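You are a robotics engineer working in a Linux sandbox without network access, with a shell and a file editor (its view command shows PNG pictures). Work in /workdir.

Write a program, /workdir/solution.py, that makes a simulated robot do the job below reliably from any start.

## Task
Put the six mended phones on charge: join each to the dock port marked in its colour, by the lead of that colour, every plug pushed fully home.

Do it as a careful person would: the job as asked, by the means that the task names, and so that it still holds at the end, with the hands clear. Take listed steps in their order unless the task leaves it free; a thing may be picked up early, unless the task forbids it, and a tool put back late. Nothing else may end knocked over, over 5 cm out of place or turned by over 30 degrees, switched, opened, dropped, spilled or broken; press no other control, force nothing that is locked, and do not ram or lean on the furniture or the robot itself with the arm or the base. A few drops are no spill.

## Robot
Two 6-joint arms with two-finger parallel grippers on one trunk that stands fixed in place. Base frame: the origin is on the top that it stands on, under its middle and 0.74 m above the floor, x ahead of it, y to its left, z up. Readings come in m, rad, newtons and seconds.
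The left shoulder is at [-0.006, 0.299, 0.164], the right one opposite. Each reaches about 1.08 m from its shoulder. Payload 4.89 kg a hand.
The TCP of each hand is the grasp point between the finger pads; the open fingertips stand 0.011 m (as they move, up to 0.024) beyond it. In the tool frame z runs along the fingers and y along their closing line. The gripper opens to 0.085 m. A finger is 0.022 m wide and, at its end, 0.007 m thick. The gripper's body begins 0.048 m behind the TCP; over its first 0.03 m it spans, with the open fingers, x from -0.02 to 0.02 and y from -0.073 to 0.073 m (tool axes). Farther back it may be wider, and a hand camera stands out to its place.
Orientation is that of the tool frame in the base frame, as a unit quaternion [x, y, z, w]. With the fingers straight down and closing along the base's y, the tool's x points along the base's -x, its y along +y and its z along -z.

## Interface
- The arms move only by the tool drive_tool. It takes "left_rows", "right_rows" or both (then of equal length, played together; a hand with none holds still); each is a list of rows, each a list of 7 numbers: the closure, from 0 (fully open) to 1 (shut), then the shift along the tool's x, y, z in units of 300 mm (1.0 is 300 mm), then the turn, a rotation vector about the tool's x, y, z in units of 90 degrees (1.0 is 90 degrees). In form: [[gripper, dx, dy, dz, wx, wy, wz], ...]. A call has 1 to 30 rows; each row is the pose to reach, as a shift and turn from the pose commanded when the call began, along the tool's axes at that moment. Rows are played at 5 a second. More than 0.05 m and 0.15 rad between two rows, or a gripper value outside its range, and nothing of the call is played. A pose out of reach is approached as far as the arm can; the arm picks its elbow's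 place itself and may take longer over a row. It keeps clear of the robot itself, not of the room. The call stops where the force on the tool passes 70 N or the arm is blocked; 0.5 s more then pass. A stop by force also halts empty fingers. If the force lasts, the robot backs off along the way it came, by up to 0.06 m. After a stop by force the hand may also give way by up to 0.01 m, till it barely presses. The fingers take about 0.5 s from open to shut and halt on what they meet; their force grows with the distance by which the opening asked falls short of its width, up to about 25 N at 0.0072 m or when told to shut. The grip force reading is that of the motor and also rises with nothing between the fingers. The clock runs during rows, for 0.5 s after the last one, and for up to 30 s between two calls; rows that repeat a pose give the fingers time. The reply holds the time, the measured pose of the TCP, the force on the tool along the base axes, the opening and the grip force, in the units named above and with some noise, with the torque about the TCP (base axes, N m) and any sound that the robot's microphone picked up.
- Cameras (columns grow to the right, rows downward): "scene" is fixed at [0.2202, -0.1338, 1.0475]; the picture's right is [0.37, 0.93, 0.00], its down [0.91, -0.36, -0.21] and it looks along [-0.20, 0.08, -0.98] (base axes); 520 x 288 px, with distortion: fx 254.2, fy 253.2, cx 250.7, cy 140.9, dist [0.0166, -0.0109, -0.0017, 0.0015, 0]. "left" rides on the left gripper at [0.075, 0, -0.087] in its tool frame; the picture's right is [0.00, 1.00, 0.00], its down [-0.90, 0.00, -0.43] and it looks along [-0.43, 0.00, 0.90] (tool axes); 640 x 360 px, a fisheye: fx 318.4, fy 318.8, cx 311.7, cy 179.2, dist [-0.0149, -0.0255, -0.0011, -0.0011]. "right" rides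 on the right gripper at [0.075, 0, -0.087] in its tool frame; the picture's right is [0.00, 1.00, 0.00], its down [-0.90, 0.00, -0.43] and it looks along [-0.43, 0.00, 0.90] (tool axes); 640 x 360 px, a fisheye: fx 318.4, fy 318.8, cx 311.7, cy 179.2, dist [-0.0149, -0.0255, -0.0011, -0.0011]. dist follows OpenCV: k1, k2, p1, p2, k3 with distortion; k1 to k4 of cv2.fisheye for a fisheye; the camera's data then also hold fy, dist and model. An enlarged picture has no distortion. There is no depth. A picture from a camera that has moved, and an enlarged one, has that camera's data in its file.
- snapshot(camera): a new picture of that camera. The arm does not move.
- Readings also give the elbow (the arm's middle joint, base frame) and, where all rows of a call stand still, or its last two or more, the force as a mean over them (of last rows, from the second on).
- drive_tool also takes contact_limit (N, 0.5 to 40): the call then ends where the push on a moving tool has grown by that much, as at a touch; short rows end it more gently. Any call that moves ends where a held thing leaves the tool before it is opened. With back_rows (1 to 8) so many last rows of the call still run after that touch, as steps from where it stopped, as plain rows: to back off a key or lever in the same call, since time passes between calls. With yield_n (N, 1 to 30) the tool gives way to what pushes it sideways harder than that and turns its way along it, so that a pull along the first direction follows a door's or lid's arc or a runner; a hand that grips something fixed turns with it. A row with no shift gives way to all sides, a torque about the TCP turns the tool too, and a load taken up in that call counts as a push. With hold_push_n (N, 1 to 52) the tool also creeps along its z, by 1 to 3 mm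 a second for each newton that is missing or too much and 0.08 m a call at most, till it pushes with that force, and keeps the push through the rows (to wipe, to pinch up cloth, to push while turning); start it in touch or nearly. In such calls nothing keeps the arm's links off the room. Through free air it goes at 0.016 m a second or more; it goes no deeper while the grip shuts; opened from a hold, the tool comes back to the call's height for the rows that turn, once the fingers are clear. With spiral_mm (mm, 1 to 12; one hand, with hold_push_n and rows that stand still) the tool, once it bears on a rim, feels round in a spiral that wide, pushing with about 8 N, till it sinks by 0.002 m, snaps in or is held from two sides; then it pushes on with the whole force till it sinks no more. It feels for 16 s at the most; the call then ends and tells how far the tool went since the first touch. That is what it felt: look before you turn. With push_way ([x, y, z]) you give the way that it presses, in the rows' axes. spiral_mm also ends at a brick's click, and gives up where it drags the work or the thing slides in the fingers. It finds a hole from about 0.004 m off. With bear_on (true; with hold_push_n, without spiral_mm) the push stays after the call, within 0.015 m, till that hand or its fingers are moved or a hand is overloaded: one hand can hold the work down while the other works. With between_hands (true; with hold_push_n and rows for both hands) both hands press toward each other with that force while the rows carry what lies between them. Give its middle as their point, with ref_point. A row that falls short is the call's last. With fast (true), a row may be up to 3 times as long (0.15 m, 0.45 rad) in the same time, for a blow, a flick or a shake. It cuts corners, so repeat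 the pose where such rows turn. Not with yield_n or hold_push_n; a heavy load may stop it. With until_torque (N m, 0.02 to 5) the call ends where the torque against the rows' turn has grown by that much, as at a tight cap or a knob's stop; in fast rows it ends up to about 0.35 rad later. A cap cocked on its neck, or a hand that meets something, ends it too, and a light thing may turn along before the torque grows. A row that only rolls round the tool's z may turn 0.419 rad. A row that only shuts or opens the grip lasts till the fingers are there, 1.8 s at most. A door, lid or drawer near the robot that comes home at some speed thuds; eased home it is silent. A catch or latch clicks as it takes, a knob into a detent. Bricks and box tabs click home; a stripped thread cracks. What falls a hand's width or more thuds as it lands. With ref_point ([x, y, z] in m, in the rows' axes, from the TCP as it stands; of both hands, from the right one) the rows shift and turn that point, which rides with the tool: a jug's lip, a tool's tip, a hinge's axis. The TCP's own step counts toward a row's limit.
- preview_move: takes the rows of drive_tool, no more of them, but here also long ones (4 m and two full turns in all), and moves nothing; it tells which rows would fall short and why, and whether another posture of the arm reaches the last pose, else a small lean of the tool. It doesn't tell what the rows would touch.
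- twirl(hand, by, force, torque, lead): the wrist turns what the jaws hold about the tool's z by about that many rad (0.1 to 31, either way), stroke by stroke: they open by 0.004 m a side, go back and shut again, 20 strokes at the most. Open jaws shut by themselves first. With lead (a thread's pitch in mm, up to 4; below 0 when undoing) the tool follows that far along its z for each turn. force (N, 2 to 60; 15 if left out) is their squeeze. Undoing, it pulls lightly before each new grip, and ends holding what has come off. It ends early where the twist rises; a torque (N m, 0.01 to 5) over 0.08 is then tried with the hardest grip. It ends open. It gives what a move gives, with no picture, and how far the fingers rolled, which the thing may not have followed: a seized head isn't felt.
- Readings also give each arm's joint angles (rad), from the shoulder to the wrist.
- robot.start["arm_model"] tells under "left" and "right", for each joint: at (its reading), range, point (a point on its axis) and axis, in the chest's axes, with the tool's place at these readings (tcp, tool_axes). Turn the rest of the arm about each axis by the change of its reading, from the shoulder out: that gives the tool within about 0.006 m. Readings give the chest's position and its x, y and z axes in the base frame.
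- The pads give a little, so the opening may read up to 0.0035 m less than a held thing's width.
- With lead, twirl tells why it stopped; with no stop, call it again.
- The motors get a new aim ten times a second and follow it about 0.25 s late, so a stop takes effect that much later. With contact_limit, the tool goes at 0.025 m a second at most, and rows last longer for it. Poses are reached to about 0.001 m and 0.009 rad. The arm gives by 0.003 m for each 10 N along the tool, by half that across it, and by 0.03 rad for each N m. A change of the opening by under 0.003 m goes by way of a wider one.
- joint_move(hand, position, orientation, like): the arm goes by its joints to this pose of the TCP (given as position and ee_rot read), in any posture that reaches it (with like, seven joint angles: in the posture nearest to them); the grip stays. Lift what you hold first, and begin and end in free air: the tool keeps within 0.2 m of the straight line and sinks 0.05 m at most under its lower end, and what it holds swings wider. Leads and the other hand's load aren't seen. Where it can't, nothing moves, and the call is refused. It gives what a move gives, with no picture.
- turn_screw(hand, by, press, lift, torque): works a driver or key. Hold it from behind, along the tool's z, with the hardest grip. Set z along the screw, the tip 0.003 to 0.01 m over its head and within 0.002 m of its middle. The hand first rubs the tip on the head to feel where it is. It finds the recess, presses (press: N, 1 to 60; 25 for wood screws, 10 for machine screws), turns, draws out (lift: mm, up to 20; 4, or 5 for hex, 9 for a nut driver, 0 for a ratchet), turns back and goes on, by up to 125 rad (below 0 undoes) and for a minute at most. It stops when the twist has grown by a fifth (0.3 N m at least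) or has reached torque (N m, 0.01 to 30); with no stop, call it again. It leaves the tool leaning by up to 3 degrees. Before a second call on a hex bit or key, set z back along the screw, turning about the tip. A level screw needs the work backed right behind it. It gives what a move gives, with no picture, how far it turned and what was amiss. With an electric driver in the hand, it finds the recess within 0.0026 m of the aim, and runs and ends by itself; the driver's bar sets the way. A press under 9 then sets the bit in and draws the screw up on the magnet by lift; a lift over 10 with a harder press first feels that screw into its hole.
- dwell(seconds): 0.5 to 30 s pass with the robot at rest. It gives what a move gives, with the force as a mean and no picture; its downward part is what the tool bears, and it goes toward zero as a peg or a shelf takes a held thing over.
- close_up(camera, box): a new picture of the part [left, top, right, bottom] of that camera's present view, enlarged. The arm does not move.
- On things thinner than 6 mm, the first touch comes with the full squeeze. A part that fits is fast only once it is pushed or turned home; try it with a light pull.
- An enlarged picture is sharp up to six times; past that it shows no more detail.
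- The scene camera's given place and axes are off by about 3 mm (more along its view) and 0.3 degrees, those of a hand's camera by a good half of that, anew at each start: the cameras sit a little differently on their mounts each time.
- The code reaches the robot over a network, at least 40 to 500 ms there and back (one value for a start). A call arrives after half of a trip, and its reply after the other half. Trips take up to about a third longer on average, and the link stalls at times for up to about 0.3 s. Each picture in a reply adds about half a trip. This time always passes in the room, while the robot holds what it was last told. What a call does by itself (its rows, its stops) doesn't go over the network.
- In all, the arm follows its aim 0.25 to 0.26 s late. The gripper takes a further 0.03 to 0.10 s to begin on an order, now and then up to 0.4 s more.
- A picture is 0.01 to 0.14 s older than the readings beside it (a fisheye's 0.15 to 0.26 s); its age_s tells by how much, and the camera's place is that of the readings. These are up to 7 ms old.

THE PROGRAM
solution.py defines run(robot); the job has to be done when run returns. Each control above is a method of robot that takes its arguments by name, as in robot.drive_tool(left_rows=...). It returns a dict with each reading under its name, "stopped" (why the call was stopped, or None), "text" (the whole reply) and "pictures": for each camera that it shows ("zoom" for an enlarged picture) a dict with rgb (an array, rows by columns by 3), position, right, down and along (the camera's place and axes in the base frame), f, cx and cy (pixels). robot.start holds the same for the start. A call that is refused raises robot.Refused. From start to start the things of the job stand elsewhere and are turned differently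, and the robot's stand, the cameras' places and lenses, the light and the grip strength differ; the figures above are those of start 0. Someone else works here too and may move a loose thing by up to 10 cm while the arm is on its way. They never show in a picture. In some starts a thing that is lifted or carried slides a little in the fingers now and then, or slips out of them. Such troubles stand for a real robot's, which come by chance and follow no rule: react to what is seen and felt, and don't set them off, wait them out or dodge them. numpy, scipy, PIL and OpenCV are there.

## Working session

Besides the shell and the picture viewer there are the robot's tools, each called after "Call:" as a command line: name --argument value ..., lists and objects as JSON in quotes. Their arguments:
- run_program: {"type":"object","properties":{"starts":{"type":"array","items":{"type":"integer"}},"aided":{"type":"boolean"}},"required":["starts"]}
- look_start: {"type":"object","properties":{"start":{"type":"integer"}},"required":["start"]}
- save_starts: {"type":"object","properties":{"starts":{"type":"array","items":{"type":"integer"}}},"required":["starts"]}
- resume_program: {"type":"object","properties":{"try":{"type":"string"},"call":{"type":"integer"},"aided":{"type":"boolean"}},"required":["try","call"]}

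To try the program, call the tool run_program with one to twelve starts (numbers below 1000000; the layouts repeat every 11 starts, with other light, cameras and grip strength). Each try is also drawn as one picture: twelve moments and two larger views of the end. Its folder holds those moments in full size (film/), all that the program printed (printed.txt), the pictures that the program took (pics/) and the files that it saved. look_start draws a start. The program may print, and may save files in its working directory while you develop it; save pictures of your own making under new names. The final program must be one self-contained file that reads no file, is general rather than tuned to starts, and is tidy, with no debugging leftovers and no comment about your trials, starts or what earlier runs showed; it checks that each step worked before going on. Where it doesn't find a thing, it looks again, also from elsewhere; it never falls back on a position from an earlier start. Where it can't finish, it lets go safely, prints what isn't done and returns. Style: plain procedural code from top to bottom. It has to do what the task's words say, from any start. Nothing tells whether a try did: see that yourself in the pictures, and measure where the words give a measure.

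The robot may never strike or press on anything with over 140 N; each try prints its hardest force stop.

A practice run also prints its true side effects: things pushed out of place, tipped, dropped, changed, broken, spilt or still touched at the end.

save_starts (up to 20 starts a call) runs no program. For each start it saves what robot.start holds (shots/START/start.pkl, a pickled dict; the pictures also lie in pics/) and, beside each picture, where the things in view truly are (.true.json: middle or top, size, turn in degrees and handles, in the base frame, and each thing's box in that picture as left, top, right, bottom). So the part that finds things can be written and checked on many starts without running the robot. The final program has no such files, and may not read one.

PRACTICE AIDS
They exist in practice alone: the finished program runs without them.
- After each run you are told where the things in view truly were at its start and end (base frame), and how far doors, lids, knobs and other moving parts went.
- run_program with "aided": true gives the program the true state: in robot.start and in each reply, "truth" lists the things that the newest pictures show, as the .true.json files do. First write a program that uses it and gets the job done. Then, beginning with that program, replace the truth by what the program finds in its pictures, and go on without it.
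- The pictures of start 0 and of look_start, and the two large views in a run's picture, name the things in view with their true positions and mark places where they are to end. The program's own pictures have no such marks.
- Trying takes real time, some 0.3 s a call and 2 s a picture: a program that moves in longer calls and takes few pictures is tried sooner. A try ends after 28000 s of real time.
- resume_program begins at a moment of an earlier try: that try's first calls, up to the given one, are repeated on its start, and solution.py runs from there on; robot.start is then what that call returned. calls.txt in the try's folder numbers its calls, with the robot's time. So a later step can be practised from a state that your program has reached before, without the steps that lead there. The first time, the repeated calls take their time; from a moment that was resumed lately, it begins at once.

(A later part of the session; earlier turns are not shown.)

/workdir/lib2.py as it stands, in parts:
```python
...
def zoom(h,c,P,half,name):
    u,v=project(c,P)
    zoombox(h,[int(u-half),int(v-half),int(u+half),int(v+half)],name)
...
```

Call:
run_program --starts '[67,68,69,70,71,72,73,74,75,76,77,78]'

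```text
start 67: the program ran to its end; ended at 869 s after 545 calls; force stops 0; side effects: none; picture: runs/032_start67/film.png
truly, at the start (base frame, m): red charging lead middle [0.017, 0.072, 0.002]; red small plug middle [0.102, 0.053, 0.004], turned -118.0 degrees; red large plug middle [0.081, 0.012, 0.005], turned -118.0 degrees; yellow charging lead middle [0.019, 0.234, 0.002]; yellow small plug middle [0.093, 0.281, 0.004], turned -73.0 degrees; yellow large plug middle [0.107, 0.237, 0.005], turned -73.0 degrees; green charging lead middle [0.109, -0.141, 0.002]; green small plug middle [0.194, -0.122, 0.004], turned -92.0 degrees; green large plug middle [0.193, -0.168, 0.005], turned -92.0 degrees; blue charging lead middle [0.113, 0.184, 0.002]; blue small plug middle [0.17, 0.251, 0.004], turned -55.0 degrees; blue large plug middle [0.196, 0.214, 0.005], turned -55.0 degrees; white charging lead middle [0.008, -0.215, 0.002]; white small plug middle [0.093, -0.195, 0.004], turned -92.0 degrees; white large plug middle [0.092, -0.241, 0.005], turned -92.0 degrees; purple charging lead middle [0.116, -0.002, 0.002]
truly, at the end (base frame, m): red charging lead middle [0.133, 0.173, 0.028]; red small plug middle [0.208, 0.236, 0.069], turned -90.0 degrees; red large plug middle [0.208, 0.104, 0.029], turned -91.0 degrees; yellow charging lead middle [0.138, 0.171, 0.029]; yellow small plug middle [0.208, 0.148, 0.07], turned -90.0 degrees; yellow large plug middle [0.209, 0.192, 0.03], turned -90.0 degrees; green charging lead middle [0.129, 0.043, 0.03]; green small plug middle [0.208, 0.059, 0.07], turned -90.0 degrees; green large plug middle [0.208, 0.016, 0.03], turned -90.0 degrees; blue charging lead middle [0.134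, -0.094, 0.028]; blue small plug middle [0.208, -0.028, 0.069], turned -90.0 degrees; blue large plug middle [0.208, -0.16, 0.03], turned -90.0 degrees; white charging lead middle [0.139, -0.099, 0.03]; white small plug middle [0.208, -0.117, 0.07], turned -90.0 degrees; white large plug middle [0.208, -0.072, 0.03], turned -90.0 degrees; purple charging lead middle [0.141, -0.258, 0.03]
All six phones are on charge.

start 68: the program ran to its end; ended at 1125 s after 565 calls; force stops 0; side effects: none; picture: runs/032_start68/film.png
truly, at the start (base frame, m): red charging lead middle [0.013, 0.066, 0.003]; red small plug middle [0.098, 0.089, 0.004], turned -91.0 degrees; red large plug middle [0.099, 0.042, 0.005], turned -91.0 degrees; yellow charging lead middle [-0.005, 0.19, 0.002]; yellow small plug middle [0.049, 0.259, 0.004], turned -53.0 degrees; yellow large plug middle [0.077, 0.222, 0.005], turned -53.0 degrees; green charging lead middle [0.088, -0.184, 0.002]; green small plug middle [0.158, -0.135, 0.004], turned -66.0 degrees; green large plug middle [0.177, -0.177, 0.005], turned -66.0 degrees; blue charging lead middle [0.104, 0.099, 0.002]; blue small plug middle [0.19, 0.083, 0.004], turned -115.0 degrees; blue large plug middle [0.171, 0.041, 0.005], turned -115.0 degrees; white charging lead middle [0.002, -0.27, 0.002]; white small plug middle [0.075, -0.223, 0.004], turned -72.0 degrees; white large plug middle [0.09, -0.267, 0.005], turned -72.0 degrees; purple charging lead middle [0.103, -0.065, 0.002]
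truly, at the end (base frame, m): red charging lead middle [0.131, 0.173, 0.038]; red small plug middle [0.208, 0.236, 0.071], turned -89.0 degrees; red large plug middle [0.208, 0.104, 0.031], turned -90.0 degrees; yellow charging lead middle [0.135, 0.171, 0.028]; yellow small plug middle [0.208, 0.148, 0.069], turned -90.0 degrees; yellow large plug middle [0.208, 0.192, 0.03], turned -90.0 degrees; green charging lead middle [0.129, 0.051, 0.031]; green small plug middle [0.208, 0.06, 0.069], turned -90.0 degrees; green large plug middle [0.209, 0.016, 0.03], turned -90.0 degrees; blue charging lead middle [0.133, -0.093, 0.03]; blue small plug middle [0.208, -0.028, 0.07], turned -90.0 degrees; blue large plug middle [0.208, -0.16, 0.031], turned -90.0 degrees; white charging lead middle [0.139, -0.097, 0.029]; white small plug middle [0.208, -0.116, 0.07], turned -90.0 degrees; white large plug middle [0.208, -0.072, 0.029], turned -90.0 degrees; purple charging lead middle [0.129, -0.219, 0.029]
All six phones are on charge.

start 69: the program ran to its end; ended at 1020 s after 565 calls; force stops 0; side effects: none; picture: runs/032_start69/film.png
truly, at the start (base frame, m): red charging lead middle [0.071, 0.064, 0.002]; red small plug middle [0.158, 0.055, 0.004], turned -108.0 degrees; red large plug middle [0.144, 0.014, 0.005], turned -111.0 degrees; yellow charging lead middle [0.081, 0.241, 0.002]; yellow small plug middle [0.147, 0.298, 0.004], turned -65.0 degrees; yellow large plug middle [0.167, 0.257, 0.005], turned -65.0 degrees; green charging lead middle [0.041, -0.153, 0.002]; green small plug middle [0.127, -0.136, 0.004], turned -94.0 degrees; green large plug middle [0.124, -0.182, 0.005], turned -94.0 degrees; blue charging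 lead middle [0.079, 0.148, 0.002]; blue small plug middle [0.159, 0.195, 0.004], turned -70.0 degrees; blue large plug middle [0.161, 0.147, 0.005], turned -69.0 degrees; white charging lead middle [0.108, -0.268, 0.002]; white small plug middle [0.183, -0.223, 0.004], turned -74.0 degrees; white large plug middle [0.196, -0.267, 0.005], turned -74.0 degrees; purple charging lead middle [0.024, -0.067, 0.002]
truly, at the end (base frame, m): red charging lead middle [0.13, 0.172, 0.037]; red small plug middle [0.208, 0.236, 0.07], turned -90.0 degrees; red large plug middle [0.208, 0.104, 0.03], turned -90.0 degrees; yellow charging lead middle [0.135, 0.168, 0.029]; yellow small plug middle [0.208, 0.148, 0.069], turned -90.0 degrees; yellow large plug middle [0.208, 0.192, 0.03], turned -90.0 degrees; green charging lead middle [0.128, 0.043, 0.031]; green small plug middle [0.208, 0.06, 0.07], turned -90.0 degrees; green large plug middle [0.209, 0.016, 0.03], turned -90.0 degrees; blue charging lead middle [0.134, -0.094, 0.029]; blue small plug middle [0.208, -0.028, 0.069], turned -90.0 degrees; blue large plug middle [0.208, -0.16, 0.03], turned -90.0 degrees; white charging lead middle [0.138, -0.098, 0.03]; white small plug middle [0.208, -0.116, 0.07], turned -90.0 degrees; white large plug middle [0.209, -0.072, 0.03], turned -90.0 degrees; purple charging lead middle [0.128, -0.219, 0.03]
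All six phones are on charge.

start 70: the program ran to its end; ended at 1054 s after 531 calls; force stops 0; side effects: none; picture: runs/032_start70/film.png
truly, at the start (base frame, m): red charging lead middle [0.111, 0.072, 0.002]; red small plug middle [0.199, 0.064, 0.004], turned -110.0 degrees; red large plug middle [0.183, 0.021, 0.005], turned -110.0 degrees; yellow charging lead middle [0.106, 0.255, 0.002]; yellow small plug middle [0.174, 0.311, 0.004], turned -66.0 degrees; yellow large plug middle [0.193, 0.269, 0.005], turned -66.0 degrees; green charging lead middle [0.063, -0.117, 0.003]; green small plug middle [0.148, -0.136, 0.004], turned -118.0 degrees; green large plug middle [0.127, -0.177, 0.005], turned -118.0 degrees; blue charging lead middle [0.06, 0.149, 0.002]; blue small plug middle [0.126, 0.205, 0.004], turned -65.0 degrees; blue large plug middle [0.146, 0.163, 0.005], turned -65.0 degrees; white charging lead middle [0.115, -0.285, 0.002]; white small plug middle [0.197, -0.257, 0.004], turned -86.0 degrees; white large plug middle [0.2, -0.303, 0.005], turned -86.0 degrees; purple charging lead middle [0.064, -0.064, 0.003]
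truly, at the end (base frame, m): red charging lead middle [0.131, 0.172, 0.038]; red small plug middle [0.208, 0.236, 0.07], turned -90.0 degrees; red large plug middle [0.208, 0.104, 0.03], turned -90.0 degrees; yellow charging lead middle [0.135, 0.169, 0.029]; yellow small plug middle [0.208, 0.148, 0.069], turned -90.0 degrees; yellow large plug middle [0.208, 0.192, 0.03], turned -90.0 degrees; green charging lead middle [0.128, 0.043, 0.031]; green small plug middle [0.208, 0.06, 0.07], turned -90.0 degrees; green large plug middle [0.209, 0.016, 0.03], turned -90.0 degrees; blue charging lead middle [0.131, -0.092, 0.037]; blue small plug middle [0.208, -0.027, 0.07], turned -90.0 degrees; blue large plug middle [0.208, -0.16, 0.031], turned -90.0 degrees; white charging lead middle [0.136, -0.096, 0.028]; white small plug middle [0.208, -0.117, 0.069], turned -90.0 degrees; white large plug middle [0.209, -0.072, 0.03], turned -90.0 degrees; purple charging lead middle [0.129, -0.22, 0.029]
All six phones are on charge.

start 71: the program ran to its end; ended at 991 s after 562 calls; force stops 0; side effects: none; picture: runs/032_start71/film.png
truly, at the start (base frame, m): red charging lead middle [0.104, 0.004, 0.002]; red small plug middle [0.171, 0.06, 0.004], turned -65.0 degrees; red large plug middle [0.191, 0.018, 0.005], turned -65.0 degrees; yellow charging lead middle [-0.009, 0.278, 0.002]; yellow small plug middle [0.078, 0.263, 0.004], turned -115.0 degrees; yellow large plug middle [0.059, 0.221, 0.005], turned -115.0 degrees; green charging lead middle [-0.018, -0.126, 0.002]; green small plug middle [0.065, -0.1, 0.004], turned -88.0 degrees; green large plug middle [0.067, -0.146, 0.005], turned -88.0 degrees; blue charging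 lead middle [-0.013, 0.15, 0.002]; blue small plug middle [0.075, 0.145, 0.004], turned -108.0 degrees; blue large plug middle [0.06, 0.101, 0.005], turned -108.0 degrees; white charging lead middle [0.029, -0.266, 0.002]; white small plug middle [0.09, -0.203, 0.004], turned -59.0 degrees; white large plug middle [0.113, -0.243, 0.005], turned -59.0 degrees; purple charging lead middle [0.113, -0.079, 0.002]
truly, at the end (base frame, m): red charging lead middle [0.131, 0.17, 0.034]; red small plug middle [0.208, 0.236, 0.07], turned -90.0 degrees; red large plug middle [0.208, 0.104, 0.03], turned -90.0 degrees; yellow charging lead middle [0.136, 0.17, 0.031]; yellow small plug middle [0.208, 0.148, 0.069], turned -90.0 degrees; yellow large plug middle [0.208, 0.192, 0.03], turned -90.0 degrees; green charging lead middle [0.128, 0.043, 0.031]; green small plug middle [0.208, 0.06, 0.07], turned -90.0 degrees; green large plug middle [0.209, 0.016, 0.03], turned -90.0 degrees; blue charging lead middle [0.131, -0.093, 0.036]; blue small plug middle [0.208, -0.028, 0.07], turned -90.0 degrees; blue large plug middle [0.209, -0.16, 0.03], turned -90.0 degrees; white charging lead middle [0.136, -0.096, 0.028]; white small plug middle [0.208, -0.116, 0.069], turned -90.0 degrees; white large plug middle [0.208, -0.072, 0.03], turned -90.0 degrees; purple charging lead middle [0.128, -0.219, 0.029]
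All six phones are on charge.

start 72: the program ran to its end; ended at 976 s after 531 calls; force stops 0; side effects: none; picture: runs/032_start72/film.png
truly, at the start (base frame, m): red charging lead middle [0.05, 0.071, 0.003]; red small plug middle [0.137, 0.064, 0.004], turned -111.0 degrees; red large plug middle [0.121, 0.021, 0.005], turned -109.0 degrees; yellow charging lead middle [0.032, 0.235, 0.003]; yellow small plug middle [0.119, 0.26, 0.004], turned -89.0 degrees; yellow large plug middle [0.115, 0.202, 0.005], turned -95.0 degrees; green charging lead middle [0.075, -0.101, 0.002]; green small plug middle [0.159, -0.127, 0.004], turned -123.0 degrees; green large plug middle [0.134, -0.166, 0.005], turned -122.0 degrees; blue charging lead middle [0.104, 0.194, 0.002]; blue small plug middle [0.181, 0.229, 0.004], turned -85.0 degrees; blue large plug middle [0.194, 0.182, 0.005], turned -83.0 degrees; white charging lead middle [0.06, -0.272, 0.002]; white small plug middle [0.137, -0.229, 0.004], turned -76.0 degrees; white large plug middle [0.148, -0.274, 0.005], turned -76.0 degrees; purple charging lead middle [0.111, 0.011, 0.002]
truly, at the end (base frame, m): red charging lead middle [0.132, 0.171, 0.033]; red small plug middle [0.208, 0.236, 0.07], turned -90.0 degrees; red large plug middle [0.208, 0.104, 0.03], turned -90.0 degrees; yellow charging lead middle [0.137, 0.172, 0.031]; yellow small plug middle [0.208, 0.148, 0.069], turned -90.0 degrees; yellow large plug middle [0.208, 0.192, 0.03], turned -90.0 degrees; green charging lead middle [0.128, 0.043, 0.031]; green small plug middle [0.208, 0.06, 0.07], turned -90.0 degrees; green large plug middle [0.209, 0.016, 0.03], turned -90.0 degrees; blue charging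 lead middle [0.133, -0.093, 0.031]; blue small plug middle [0.208, -0.028, 0.07], turned -89.0 degrees; blue large plug middle [0.208, -0.16, 0.031], turned -91.0 degrees; white charging lead middle [0.139, -0.094, 0.03]; white small plug middle [0.208, -0.117, 0.07], turned -90.0 degrees; white large plug middle [0.209, -0.072, 0.03], turned -90.0 degrees; purple charging lead middle [0.129, -0.219, 0.03]
All six phones are on charge.

start 73: the program ran to its end; ended at 1002 s after 624 calls; force stops 0; side effects: none; picture: runs/032_start73/film.png
truly, at the start (base frame, m): red charging lead middle [0.104, 0.017, 0.002]; red small plug middle [0.185, 0.052, 0.004], turned -82.0 degrees; red large plug middle [0.192, 0.007, 0.005], turned -82.0 degrees; yellow charging lead middle [0.071, 0.283, 0.002]; yellow small plug middle [0.159, 0.285, 0.004], turned -103.0 degrees; yellow large plug middle [0.148, 0.241, 0.005], turned -103.0 degrees; green charging lead middle [-0.023, -0.086, 0.002]; green small plug middle [0.059, -0.054, 0.004], turned -84.0 degrees; green large plug middle [0.064, -0.1, 0.005], turned -84.0 degrees; blue charging lead middle [0.08, 0.178, 0.002]; blue small plug middle [0.166, 0.166, 0.004], turned -113.0 degrees; blue large plug middle [0.148, 0.123, 0.005], turned -113.0 degrees; white charging lead middle [0.054, -0.249, 0.002]; white small plug middle [0.137, -0.276, 0.004], turned -123.0 degrees; white large plug middle [0.112, -0.314, 0.005], turned -123.0 degrees; purple charging lead middle [0.117, -0.129, 0.002]
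truly, at the end (base frame, m): red charging lead middle [0.131, 0.173, 0.036]; red small plug middle [0.208, 0.236, 0.07], turned -90.0 degrees; red large plug middle [0.208, 0.104, 0.03], turned -90.0 degrees; yellow charging lead middle [0.135, 0.172, 0.028]; yellow small plug middle [0.208, 0.148, 0.069], turned -90.0 degrees; yellow large plug middle [0.208, 0.192, 0.03], turned -90.0 degrees; green charging lead middle [0.128, 0.039, 0.033]; green small plug middle [0.208, 0.06, 0.07], turned -90.0 degrees; green large plug middle [0.208, 0.016, 0.031], turned -90.0 degrees; blue charging lead middle [0.133, -0.094, 0.031]; blue small plug middle [0.208, -0.028, 0.07], turned -90.0 degrees; blue large plug middle [0.208, -0.16, 0.031], turned -90.0 degrees; white charging lead middle [0.141, -0.097, 0.029]; white small plug middle [0.208, -0.116, 0.071], turned -90.0 degrees; white large plug middle [0.209, -0.072, 0.03], turned -90.0 degrees; purple charging lead middle [0.134, -0.22, 0.032]
All six phones are on charge.

start 74: the program ran to its end; ended at 984 s after 565 calls; force stops 0; side effects: none; picture: runs/032_start74/film.png
truly, at the start (base frame, m): red charging lead middle [0.07, 0.057, 0.002]; red small plug middle [0.158, 0.06, 0.004], turned -103.0 degrees; red large plug middle [0.148, 0.015, 0.005], turned -103.0 degrees; yellow charging lead middle [0.013, 0.267, 0.002]; yellow small plug middle [0.096, 0.297, 0.004], turned -85.0 degrees; yellow large plug middle [0.1, 0.251, 0.005], turned -85.0 degrees; green charging lead middle [-0.011, -0.073, 0.003]; green small plug middle [0.076, -0.056, 0.004], turned -92.0 degrees; green large plug middle [0.07, -0.1, 0.005], turned -92.0 degrees; blue charging lead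 middle [0.026, 0.164, 0.002]; blue small plug middle [0.112, 0.18, 0.004], turned -95.0 degrees; blue large plug middle [0.108, 0.134, 0.005], turned -95.0 degrees; white charging lead middle [0.121, -0.241, 0.002]; white small plug middle [0.2, -0.278, 0.004], turned -130.0 degrees; white large plug middle [0.171, -0.313, 0.005], turned -130.0 degrees; purple charging lead middle [0.072, -0.06, 0.002]
truly, at the end (base frame, m): red charging lead middle [0.132, 0.171, 0.033]; red small plug middle [0.208, 0.236, 0.07], turned -90.0 degrees; red large plug middle [0.208, 0.104, 0.03], turned -90.0 degrees; yellow charging lead middle [0.137, 0.17, 0.031]; yellow small plug middle [0.208, 0.148, 0.07], turned -90.0 degrees; yellow large plug middle [0.208, 0.192, 0.03], turned -90.0 degrees; green charging lead middle [0.128, 0.043, 0.03]; green small plug middle [0.208, 0.06, 0.07], turned -90.0 degrees; green large plug middle [0.208, 0.016, 0.03], turned -90.0 degrees; blue charging lead middle [0.135, -0.09, 0.029]; blue small plug middle [0.208, -0.027, 0.07], turned -90.0 degrees; blue large plug middle [0.208, -0.16, 0.031], turned -90.0 degrees; white charging lead middle [0.135, -0.103, 0.032]; white small plug middle [0.208, -0.116, 0.07], turned -90.0 degrees; white large plug middle [0.208, -0.072, 0.029], turned -90.0 degrees; purple charging lead middle [0.129, -0.219, 0.03]
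All six phones are on charge.

start 75: the program ran to its end; ended at 936 s after 543 calls; force stops 0; side effects: none; picture: runs/032_start75/film.png
truly, at the start (base frame, m): red charging lead middle [0.024, 0.067, 0.002]; red small plug middle [0.112, 0.073, 0.004], turned -101.0 degrees; red large plug middle [0.103, 0.028, 0.005], turned -101.0 degrees; yellow charging lead middle [0.016, 0.239, 0.003]; yellow small plug middle [0.103, 0.267, 0.004], turned -86.0 degrees; yellow large plug middle [0.098, 0.211, 0.005], turned -92.0 degrees; green charging lead middle [0.084, -0.161, 0.002]; green small plug middle [0.17, -0.145, 0.004], turned -95.0 degrees; green large plug middle [0.166, -0.191, 0.005], turned -96.0 degrees; blue charging lead middle [0.105, 0.208, 0.002]; blue small plug middle [0.192, 0.201, 0.004], turned -110.0 degrees; blue large plug middle [0.177, 0.157, 0.005], turned -109.0 degrees; white charging lead middle [0.022, -0.216, 0.002]; white small plug middle [0.107, -0.235, 0.004], turned -118.0 degrees; white large plug middle [0.086, -0.276, 0.005], turned -118.0 degrees; purple charging lead middle [0.116, -0.088, 0.002]
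truly, at the end (base frame, m): red charging lead middle [0.131, 0.172, 0.037]; red small plug middle [0.208, 0.236, 0.07], turned -90.0 degrees; red large plug middle [0.208, 0.104, 0.03], turned -90.0 degrees; yellow charging lead middle [0.135, 0.17, 0.029]; yellow small plug middle [0.208, 0.148, 0.069], turned -90.0 degrees; yellow large plug middle [0.208, 0.192, 0.03], turned -90.0 degrees; green charging lead middle [0.128, 0.043, 0.031]; green small plug middle [0.208, 0.06, 0.07], turned -90.0 degrees; green large plug middle [0.209, 0.016, 0.03], turned -90.0 degrees; blue charging lead middle [0.131, -0.092, 0.036]; blue small plug middle [0.208, -0.028, 0.07], turned -90.0 degrees; blue large plug middle [0.208, -0.16, 0.031], turned -90.0 degrees; white charging lead middle [0.136, -0.094, 0.029]; white small plug middle [0.208, -0.116, 0.069], turned -90.0 degrees; white large plug middle [0.209, -0.072, 0.03], turned -90.0 degrees; purple charging lead middle [0.129, -0.219, 0.029]
All six phones are on charge.

start 76: the program ran to its end; ended at 948 s after 531 calls; force stops 0; side effects: none; picture: runs/032_start76/film.png
truly, at the start (base frame, m): red charging lead middle [0.099, 0.058, 0.002]; red small plug middle [0.183, 0.084, 0.004], turned -88.0 degrees; red large plug middle [0.185, 0.038, 0.005], turned -88.0 degrees; yellow charging lead middle [-0.033, 0.185, 0.002]; yellow small plug middle [0.054, 0.198, 0.004], turned -96.0 degrees; yellow large plug middle [0.049, 0.152, 0.005], turned -96.0 degrees; green charging lead middle [0.03, -0.164, 0.003]; green small plug middle [0.115, -0.139, 0.004], turned -89.0 degrees; green large plug middle [0.113, -0.187, 0.005], turned -88.0 degrees; blue charging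 lead middle [0.108, 0.17, 0.003]; blue small plug middle [0.156, 0.238, 0.004], turned -53.0 degrees; blue large plug middle [0.184, 0.201, 0.005], turned -53.0 degrees; white charging lead middle [0.097, -0.276, 0.002]; white small plug middle [0.177, -0.241, 0.004], turned -81.0 degrees; white large plug middle [0.184, -0.287, 0.005], turned -81.0 degrees; purple charging lead middle [0.116, -0.187, 0.002]
truly, at the end (base frame, m): red charging lead middle [0.131, 0.172, 0.037]; red small plug middle [0.208, 0.236, 0.07], turned -90.0 degrees; red large plug middle [0.208, 0.104, 0.03], turned -90.0 degrees; yellow charging lead middle [0.135, 0.169, 0.029]; yellow small plug middle [0.208, 0.148, 0.069], turned -90.0 degrees; yellow large plug middle [0.208, 0.192, 0.03], turned -90.0 degrees; green charging lead middle [0.128, 0.043, 0.031]; green small plug middle [0.208, 0.06, 0.07], turned -90.0 degrees; green large plug middle [0.209, 0.016, 0.03], turned -90.0 degrees; blue charging lead middle [0.133, -0.095, 0.04]; blue small plug middle [0.208, -0.028, 0.07], turned -90.0 degrees; blue large plug middle [0.208, -0.16, 0.031], turned -90.0 degrees; white charging lead middle [0.137, -0.104, 0.03]; white small plug middle [0.208, -0.116, 0.069], turned -90.0 degrees; white large plug middle [0.209, -0.072, 0.03], turned -90.0 degrees; purple charging lead middle [0.128, -0.22, 0.032]
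All six phones are on charge.

start 77: the program ran to its end; ended at 882 s after 531 calls; force stops 0; side effects: none; picture: runs/032_start77/film.png
truly, at the start (base frame, m): red charging lead middle [0.084, 0.049, 0.002]; red small plug middle [0.171, 0.055, 0.004], turned -101.0 degrees; red large plug middle [0.162, 0.01, 0.005], turned -101.0 degrees; yellow charging lead middle [0.062, 0.281, 0.002]; yellow small plug middle [0.15, 0.274, 0.004], turned -109.0 degrees; yellow large plug middle [0.134, 0.231, 0.005], turned -109.0 degrees; green charging lead middle [0.1, -0.173, 0.002]; green small plug middle [0.166, -0.121, 0.004], turned -61.0 degrees; green large plug middle [0.189, -0.161, 0.005], turned -61.0 degrees; blue charging lead middle [0.067, 0.172, 0.002]; blue small plug middle [0.154, 0.18, 0.004], turned -99.0 degrees; blue large plug middle [0.146, 0.135, 0.005], turned -99.0 degrees; white charging lead middle [0.029, -0.268, 0.002]; white small plug middle [0.095, -0.211, 0.004], turned -65.0 degrees; white large plug middle [0.115, -0.253, 0.005], turned -65.0 degrees; purple charging lead middle [0.057, -0.07, 0.002]
truly, at the end (base frame, m): red charging lead middle [0.131, 0.173, 0.036]; red small plug middle [0.208, 0.236, 0.07], turned -90.0 degrees; red large plug middle [0.208, 0.104, 0.03], turned -90.0 degrees; yellow charging lead middle [0.135, 0.171, 0.028]; yellow small plug middle [0.208, 0.148, 0.069], turned -90.0 degrees; yellow large plug middle [0.208, 0.192, 0.03], turned -90.0 degrees; green charging lead middle [0.128, 0.052, 0.033]; green small plug middle [0.208, 0.06, 0.07], turned -90.0 degrees; green large plug middle [0.208, 0.016, 0.029], turned -90.0 degrees; blue charging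 lead middle [0.134, -0.093, 0.03]; blue small plug middle [0.208, -0.028, 0.069], turned -90.0 degrees; blue large plug middle [0.208, -0.16, 0.031], turned -90.0 degrees; white charging lead middle [0.139, -0.097, 0.03]; white small plug middle [0.208, -0.117, 0.07], turned -90.0 degrees; white large plug middle [0.208, -0.072, 0.031], turned -90.0 degrees; purple charging lead middle [0.128, -0.22, 0.03]
All six phones are on charge.

start 78: the program ran to its end; ended at 1070 s after 545 calls; force stops 0; side effects: none; picture: runs/032_start78/film.png
truly, at the start (base frame, m): red charging lead middle [0.017, 0.072, 0.002]; red small plug middle [0.102, 0.053, 0.004], turned -118.0 degrees; red large plug middle [0.081, 0.012, 0.005], turned -118.0 degrees; yellow charging lead middle [0.019, 0.234, 0.002]; yellow small plug middle [0.093, 0.281, 0.004], turned -73.0 degrees; yellow large plug middle [0.107, 0.237, 0.005], turned -73.0 degrees; green charging lead middle [0.109, -0.141, 0.002]; green small plug middle [0.194, -0.122, 0.004], turned -92.0 degrees; green large plug middle [0.193, -0.168, 0.005], turned -92.0 degrees; blue charging lead middle [0.113, 0.184, 0.002]; blue small plug middle [0.17, 0.251, 0.004], turned -55.0 degrees; blue large plug middle [0.196, 0.214, 0.005], turned -55.0 degrees; white charging lead middle [0.008, -0.215, 0.002]; white small plug middle [0.093, -0.195, 0.004], turned -92.0 degrees; white large plug middle [0.092, -0.241, 0.005], turned -92.0 degrees; purple charging lead middle [0.116, -0.002, 0.002]
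truly, at the end (base frame, m): red charging lead middle [0.132, 0.173, 0.031]; red small plug middle [0.208, 0.236, 0.07], turned -90.0 degrees; red large plug middle [0.208, 0.104, 0.029], turned -90.0 degrees; yellow charging lead middle [0.138, 0.173, 0.03]; yellow small plug middle [0.208, 0.148, 0.069], turned -90.0 degrees; yellow large plug middle [0.209, 0.192, 0.03], turned -90.0 degrees; green charging lead middle [0.128, 0.044, 0.031]; green small plug middle [0.208, 0.06, 0.07], turned -90.0 degrees; green large plug middle [0.209, 0.016, 0.03], turned -90.0 degrees; blue charging lead middle [0.131, -0.092, 0.036]; blue small plug middle [0.208, -0.028, 0.07], turned -89.0 degrees; blue large plug middle [0.208, -0.16, 0.03], turned -90.0 degrees; white charging lead middle [0.136, -0.095, 0.029]; white small plug middle [0.208, -0.116, 0.069], turned -90.0 degrees; white large plug middle [0.208, -0.072, 0.031], turned -90.0 degrees; purple charging lead middle [0.141, -0.258, 0.03]
All six phones are on charge.
```

```bash
cd /workdir; ls runs | grep 032; ls runs/032_start67 runs/032_start67/film; wc -l solution.py; for d in runs/032_start*; do echo "$d $(wc -l < $d/calls.txt) $(cat $d/printed.txt | head -3)"; done
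```

```text
032_start67
032_start68
032_start69
032_start70
032_start71
032_start72
032_start73
032_start74
032_start75
032_start76
032_start77
032_start78
runs/032_start67:
calls.txt
film
film.png
pics
printed.txt
solution.py

runs/032_start67/film:
00_0s.png
01_39s.png
02_62s.png
03_98s.png
04_146s.png
05_209s.png
06_265s.png
07_369s.png
08_510s.png
09_670s.png
10_745s.png
11_869s.png
1348 solution.py
runs/032_start67 545 All six phones are on charge.
runs/032_start68 565 All six phones are on charge.
runs/032_start69 565 All six phones are on charge.
runs/032_start70 531 All six phones are on charge.
runs/032_start71 562 All six phones are on charge.
runs/032_start72 531 All six phones are on charge.
runs/032_start73 624 All six phones are on charge.
runs/032_start74 565 All six phones are on charge.
runs/032_start75 543 All six phones are on charge.
runs/032_start76 531 All six phones are on charge.
runs/032_start77 531 All six phones are on charge.
runs/032_start78 545 All six phones are on charge.
```

```bash
cd /workdir; cmp solution.py runs/032_start67/solution.py && echo same; python3 -c "
from PIL import Image
import glob
im=Image.open('runs/032_start67/film.png'); print(im.size)
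print(Image.open(sorted(glob.glob('runs/032_start67/film/*'))[-1]).size)
"; ls runs/032_start67/pics | tail -8; tail -12 runs/032_start67/calls.txt
```

```text
same
(1280, 1000)
(640, 400)
570_zoom.json
570_zoom.png
591_zoom.json
591_zoom.png
594_zoom.json
594_zoom.png
597_zoom.json
597_zoom.png
534 858.0 s drive_tool
535 859.8 s drive_tool
536 859.9 s preview_move
537 862.0 s drive_tool
538 862.1 s close_up
539 862.2 s preview_move
540 864.3 s drive_tool
541 864.4 s close_up
542 864.5 s preview_move
543 866.6 s drive_tool
544 866.7 s close_up
545 869.5 s drive_tool
```

View /workdir/runs/032_start73/film.png

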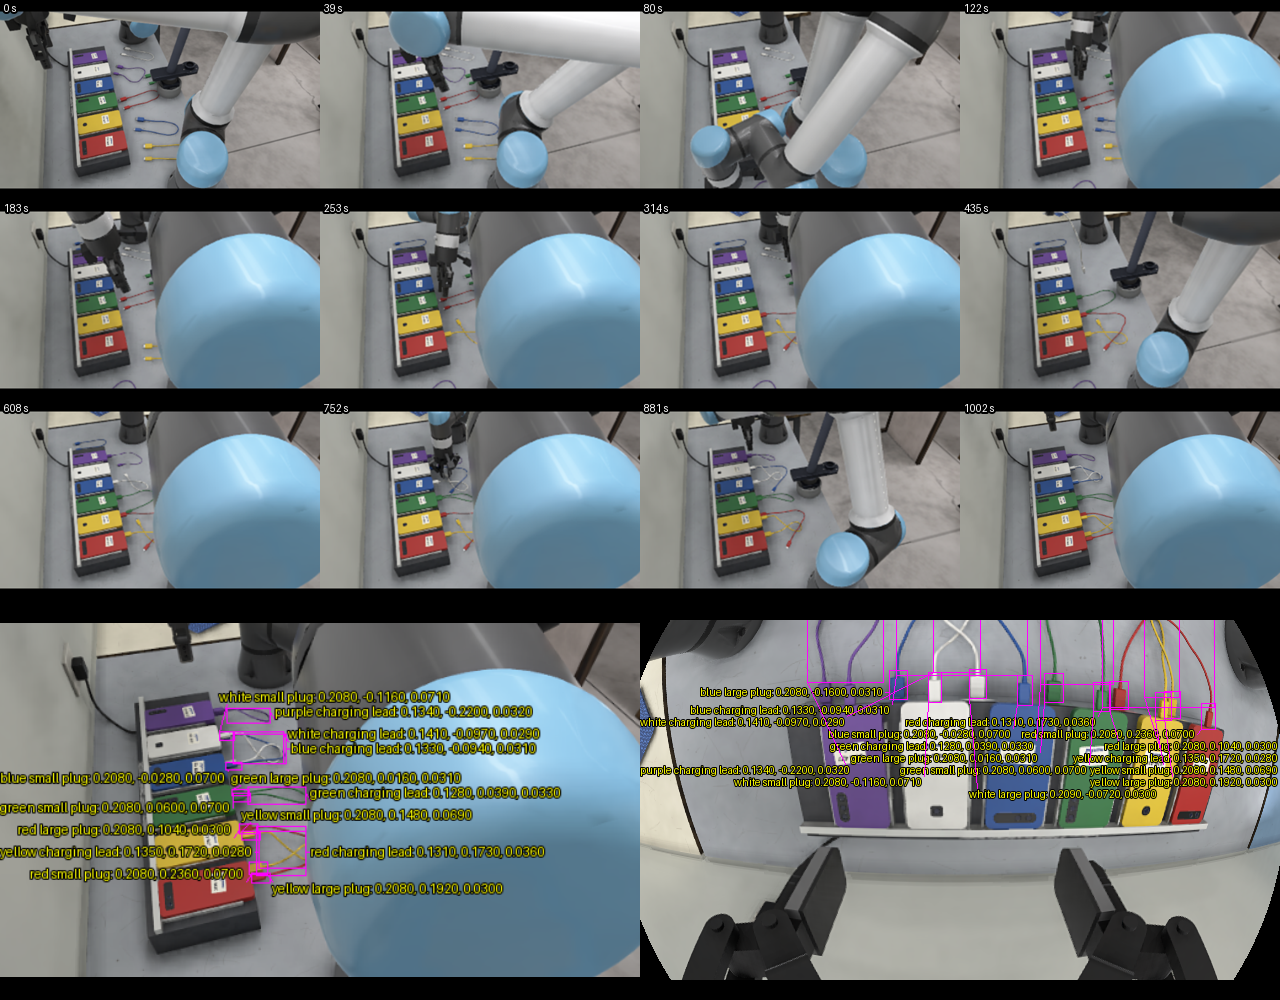

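```bash
cd /workdir; cat > /tmp/mont.py <<'E'
import glob, cv2, numpy as np
for part,(a,b) in enumerate([(67,71),(71,75),(75,79)]):
    rows=[]
    for s in range(a,b):
        fs=sorted(glob.glob(f'runs/032_start{s}/pics/*zoom.png'), key=lambda f:int(f.split('/')[-1].split('_')[0]))[-3:]
        ims=[]
        for f in fs:
            im=cv2.imread(f); im=cv2.resize(im,(600,int(600*im.shape[0]/im.shape[1])))
            c=np.zeros((360,600,3),np.uint8); h=min(360,im.shape[0]); c[:h]=im[:h]
            cv2.putText(c,f'{s} '+f.split('/')[-1],(5,350),0,0.6,(0,255,255),2)
            ims.append(c)
        rows.append(np.hstack(ims))
    cv2.imwrite(f'/tmp/end{part}.png',np.vstack(rows))
E
python3 /tmp/mont.py; python3 -c "
import cv2;print(cv2.imread('/workdir/runs/032_start67/pics/597_zoom.png').shape)"
```

```text
(640, 640, 3)
```

View /tmp/end0.png

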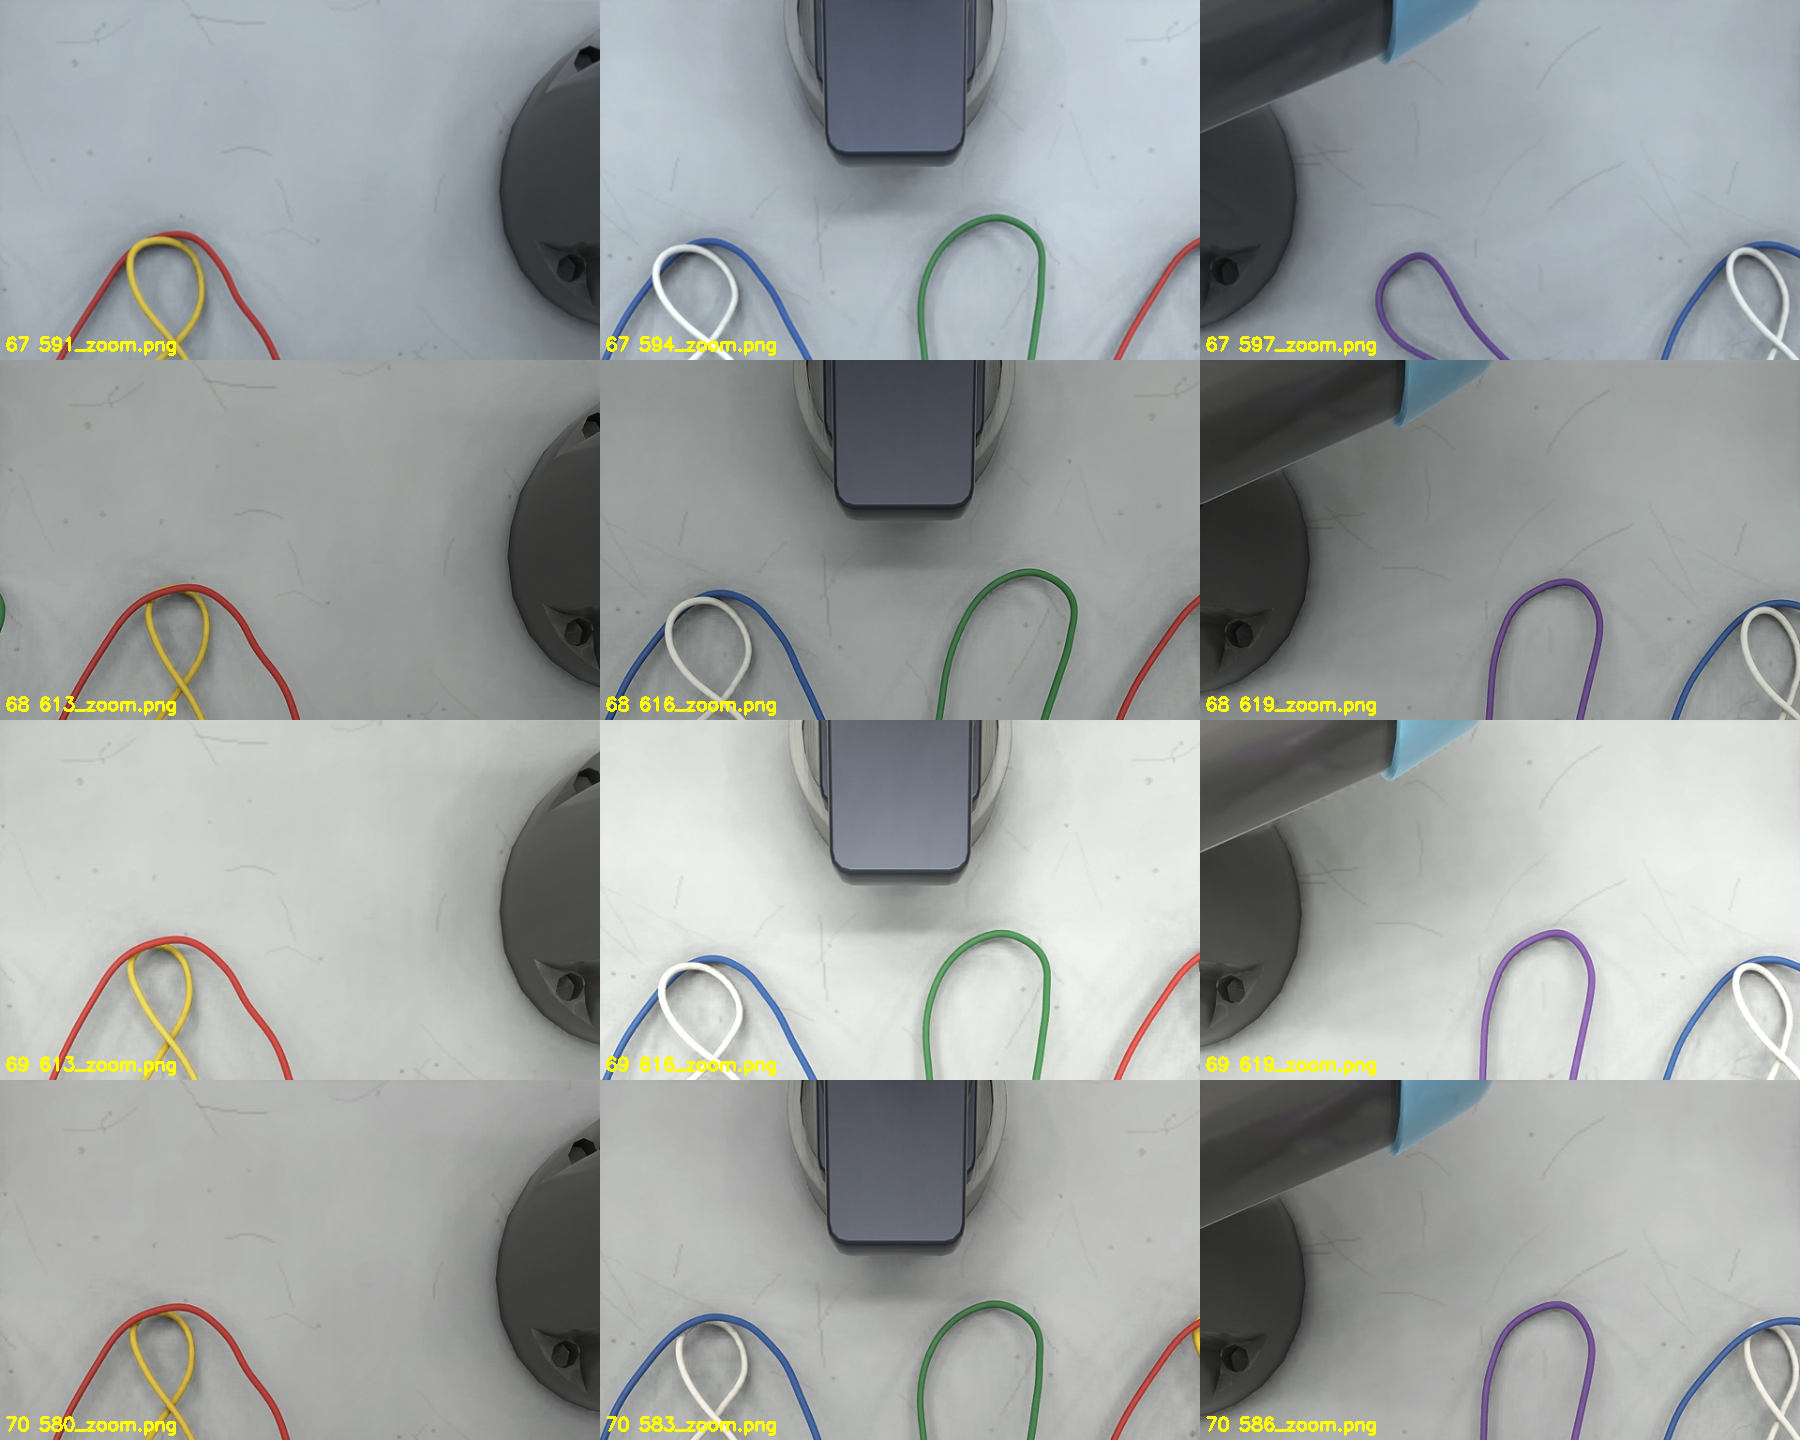

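```bash
cd /workdir; cat > /tmp/mont.py <<'E'
import glob, cv2, numpy as np
ims=[]
for s in range(67,79):
    f=sorted(glob.glob(f'runs/032_start{s}/pics/*zoom.png'), key=lambda f:int(f.split('/')[-1].split('_')[0]))[-1]
    im=cv2.imread(f)[340:640, 140:640]
    im=cv2.resize(im,None,fx=1.2,fy=1.2,interpolation=cv2.INTER_CUBIC)
    cv2.putText(im,f'{s}',(5,25),0,0.8,(0,255,255),2)
    ims.append(im)
cv2.imwrite('/tmp/endp.png',np.vstack([np.hstack(ims[i:i+3]) for i in range(0,12,3)]))
E
python3 /tmp/mont.py
```

```text
(no output)
```

View /tmp/endp.png

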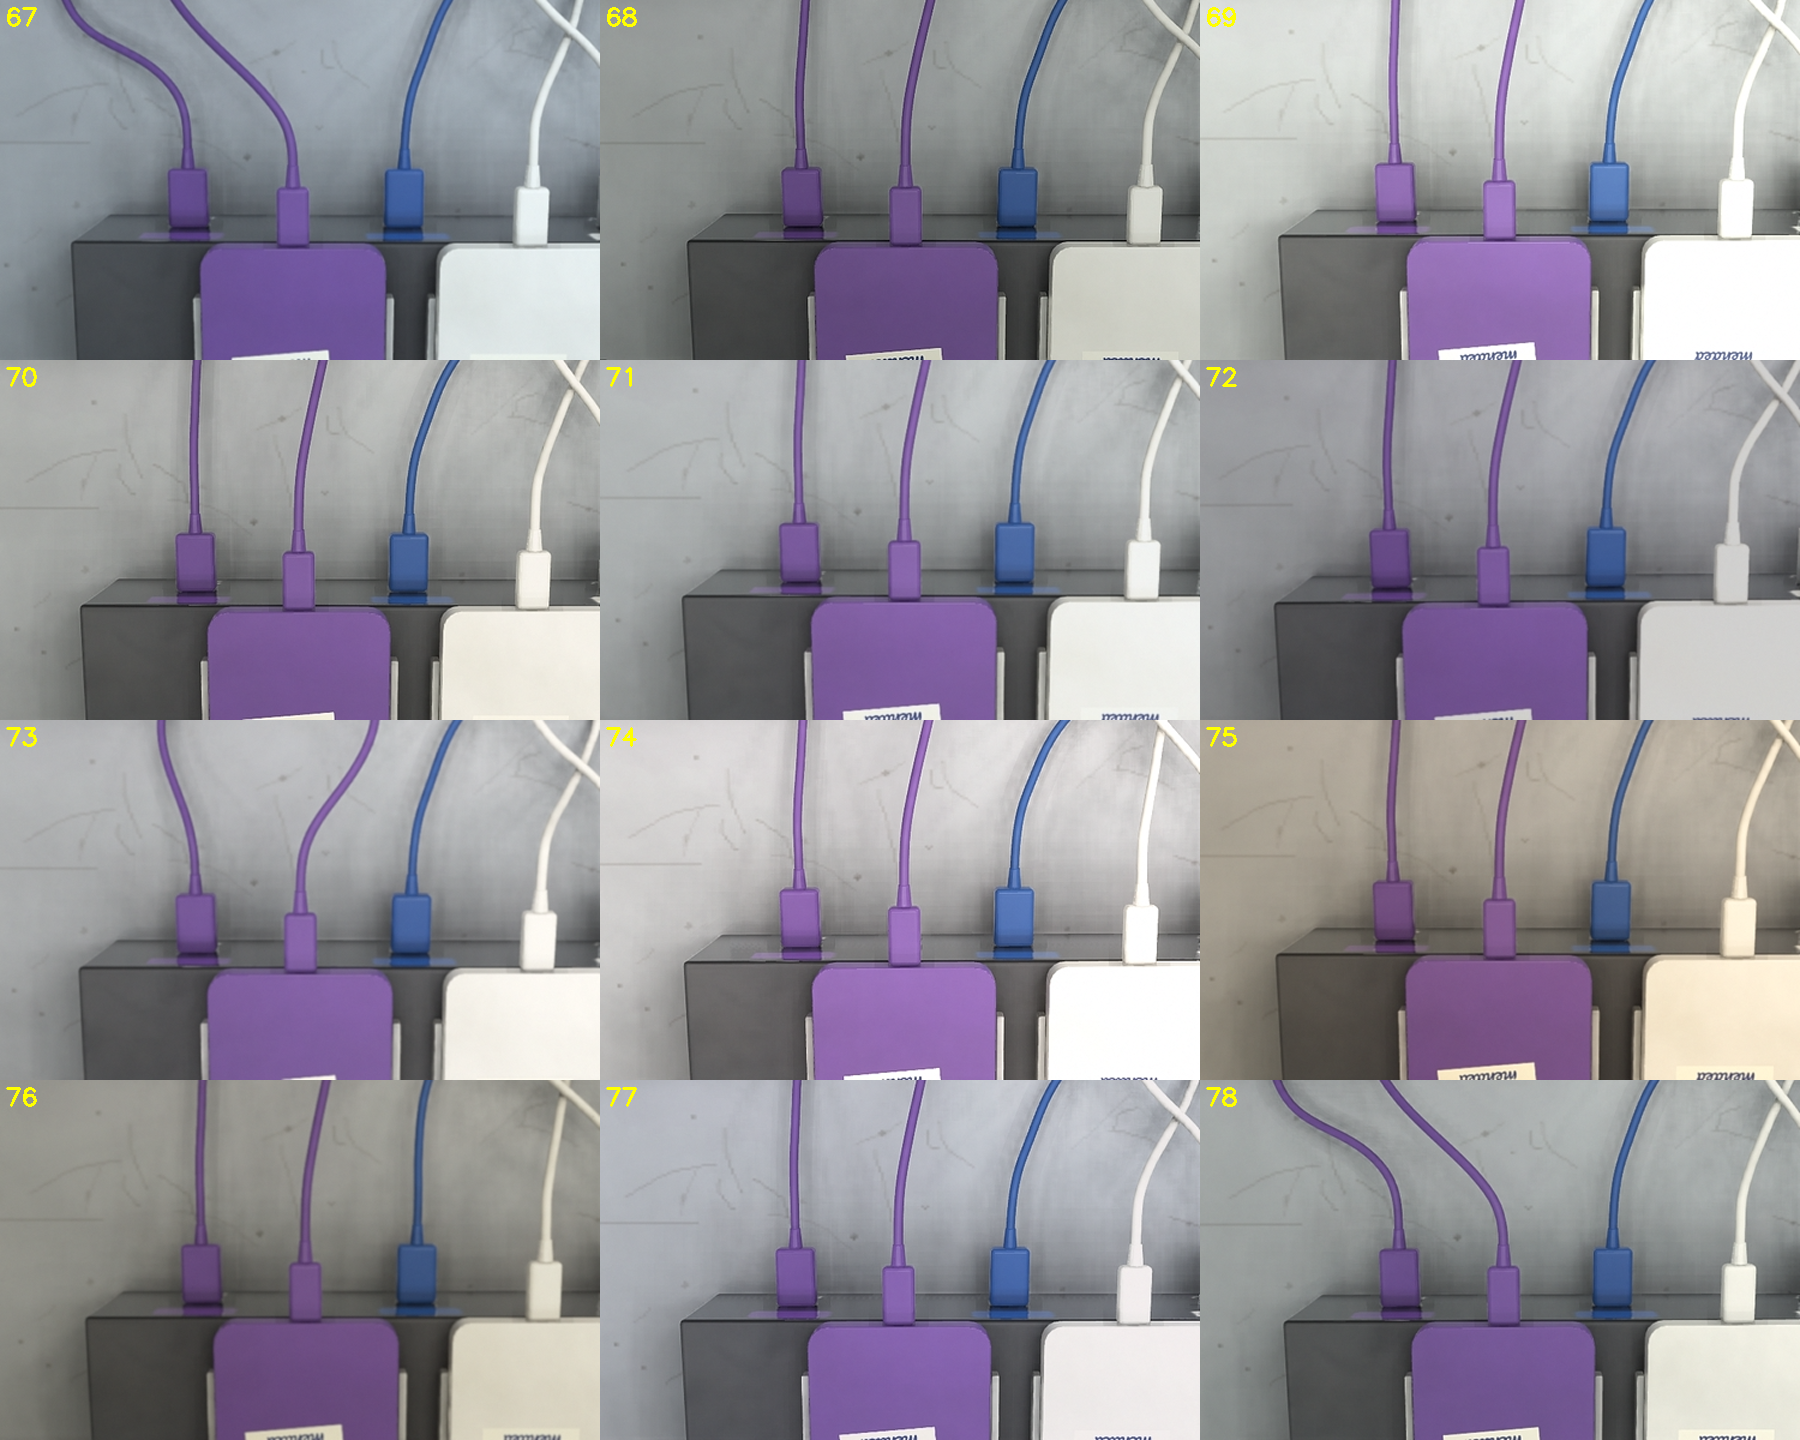

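```bash
cd /workdir; cat runs/032_start*/calls.txt | cut -d' ' -f4- | sort | uniq -c | sort -rn | head -20; for d in runs/032_start*; do echo "$d $(tail -1 $d/calls.txt) zoom $(grep -c close_up $d/calls.txt) drive $(grep -c drive_tool $d/calls.txt) joint $(grep -c joint_move $d/calls.txt)"; done; grep -n "open(\|imwrite\|truth\|#D" solution.py; python3 -m py_compile solution.py && echo ok
```

```text
   3592 drive_tool
   1771 preview_move
   1151 close_up
    100 dwell
     24 snapshot
runs/032_start67 545 869.5 s drive_tool zoom 93 drive 294 joint 0
runs/032_start68 565 1124.5 s drive_tool zoom 97 drive 308 joint 0
runs/032_start69 565 1020.2 s drive_tool zoom 99 drive 309 joint 0
runs/032_start70 531 1053.7 s drive_tool zoom 93 drive 290 joint 0
runs/032_start71 562 990.9 s drive_tool zoom 99 drive 304 joint 0
runs/032_start72 531 976.3 s drive_tool zoom 93 drive 290 joint 0
runs/032_start73 624 1002.4 s drive_tool zoom 108 drive 323 joint 0
runs/032_start74 565 984.2 s drive_tool zoom 97 drive 307 joint 0
runs/032_start75 543 935.9 s drive_tool zoom 93 drive 293 joint 0
runs/032_start76 531 947.8 s drive_tool zoom 93 drive 290 joint 0
runs/032_start77 531 881.7 s drive_tool zoom 93 drive 290 joint 0
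runs/032_start78 545 1069.8 s drive_tool zoom 93 drive 294 joint 0
ok
```

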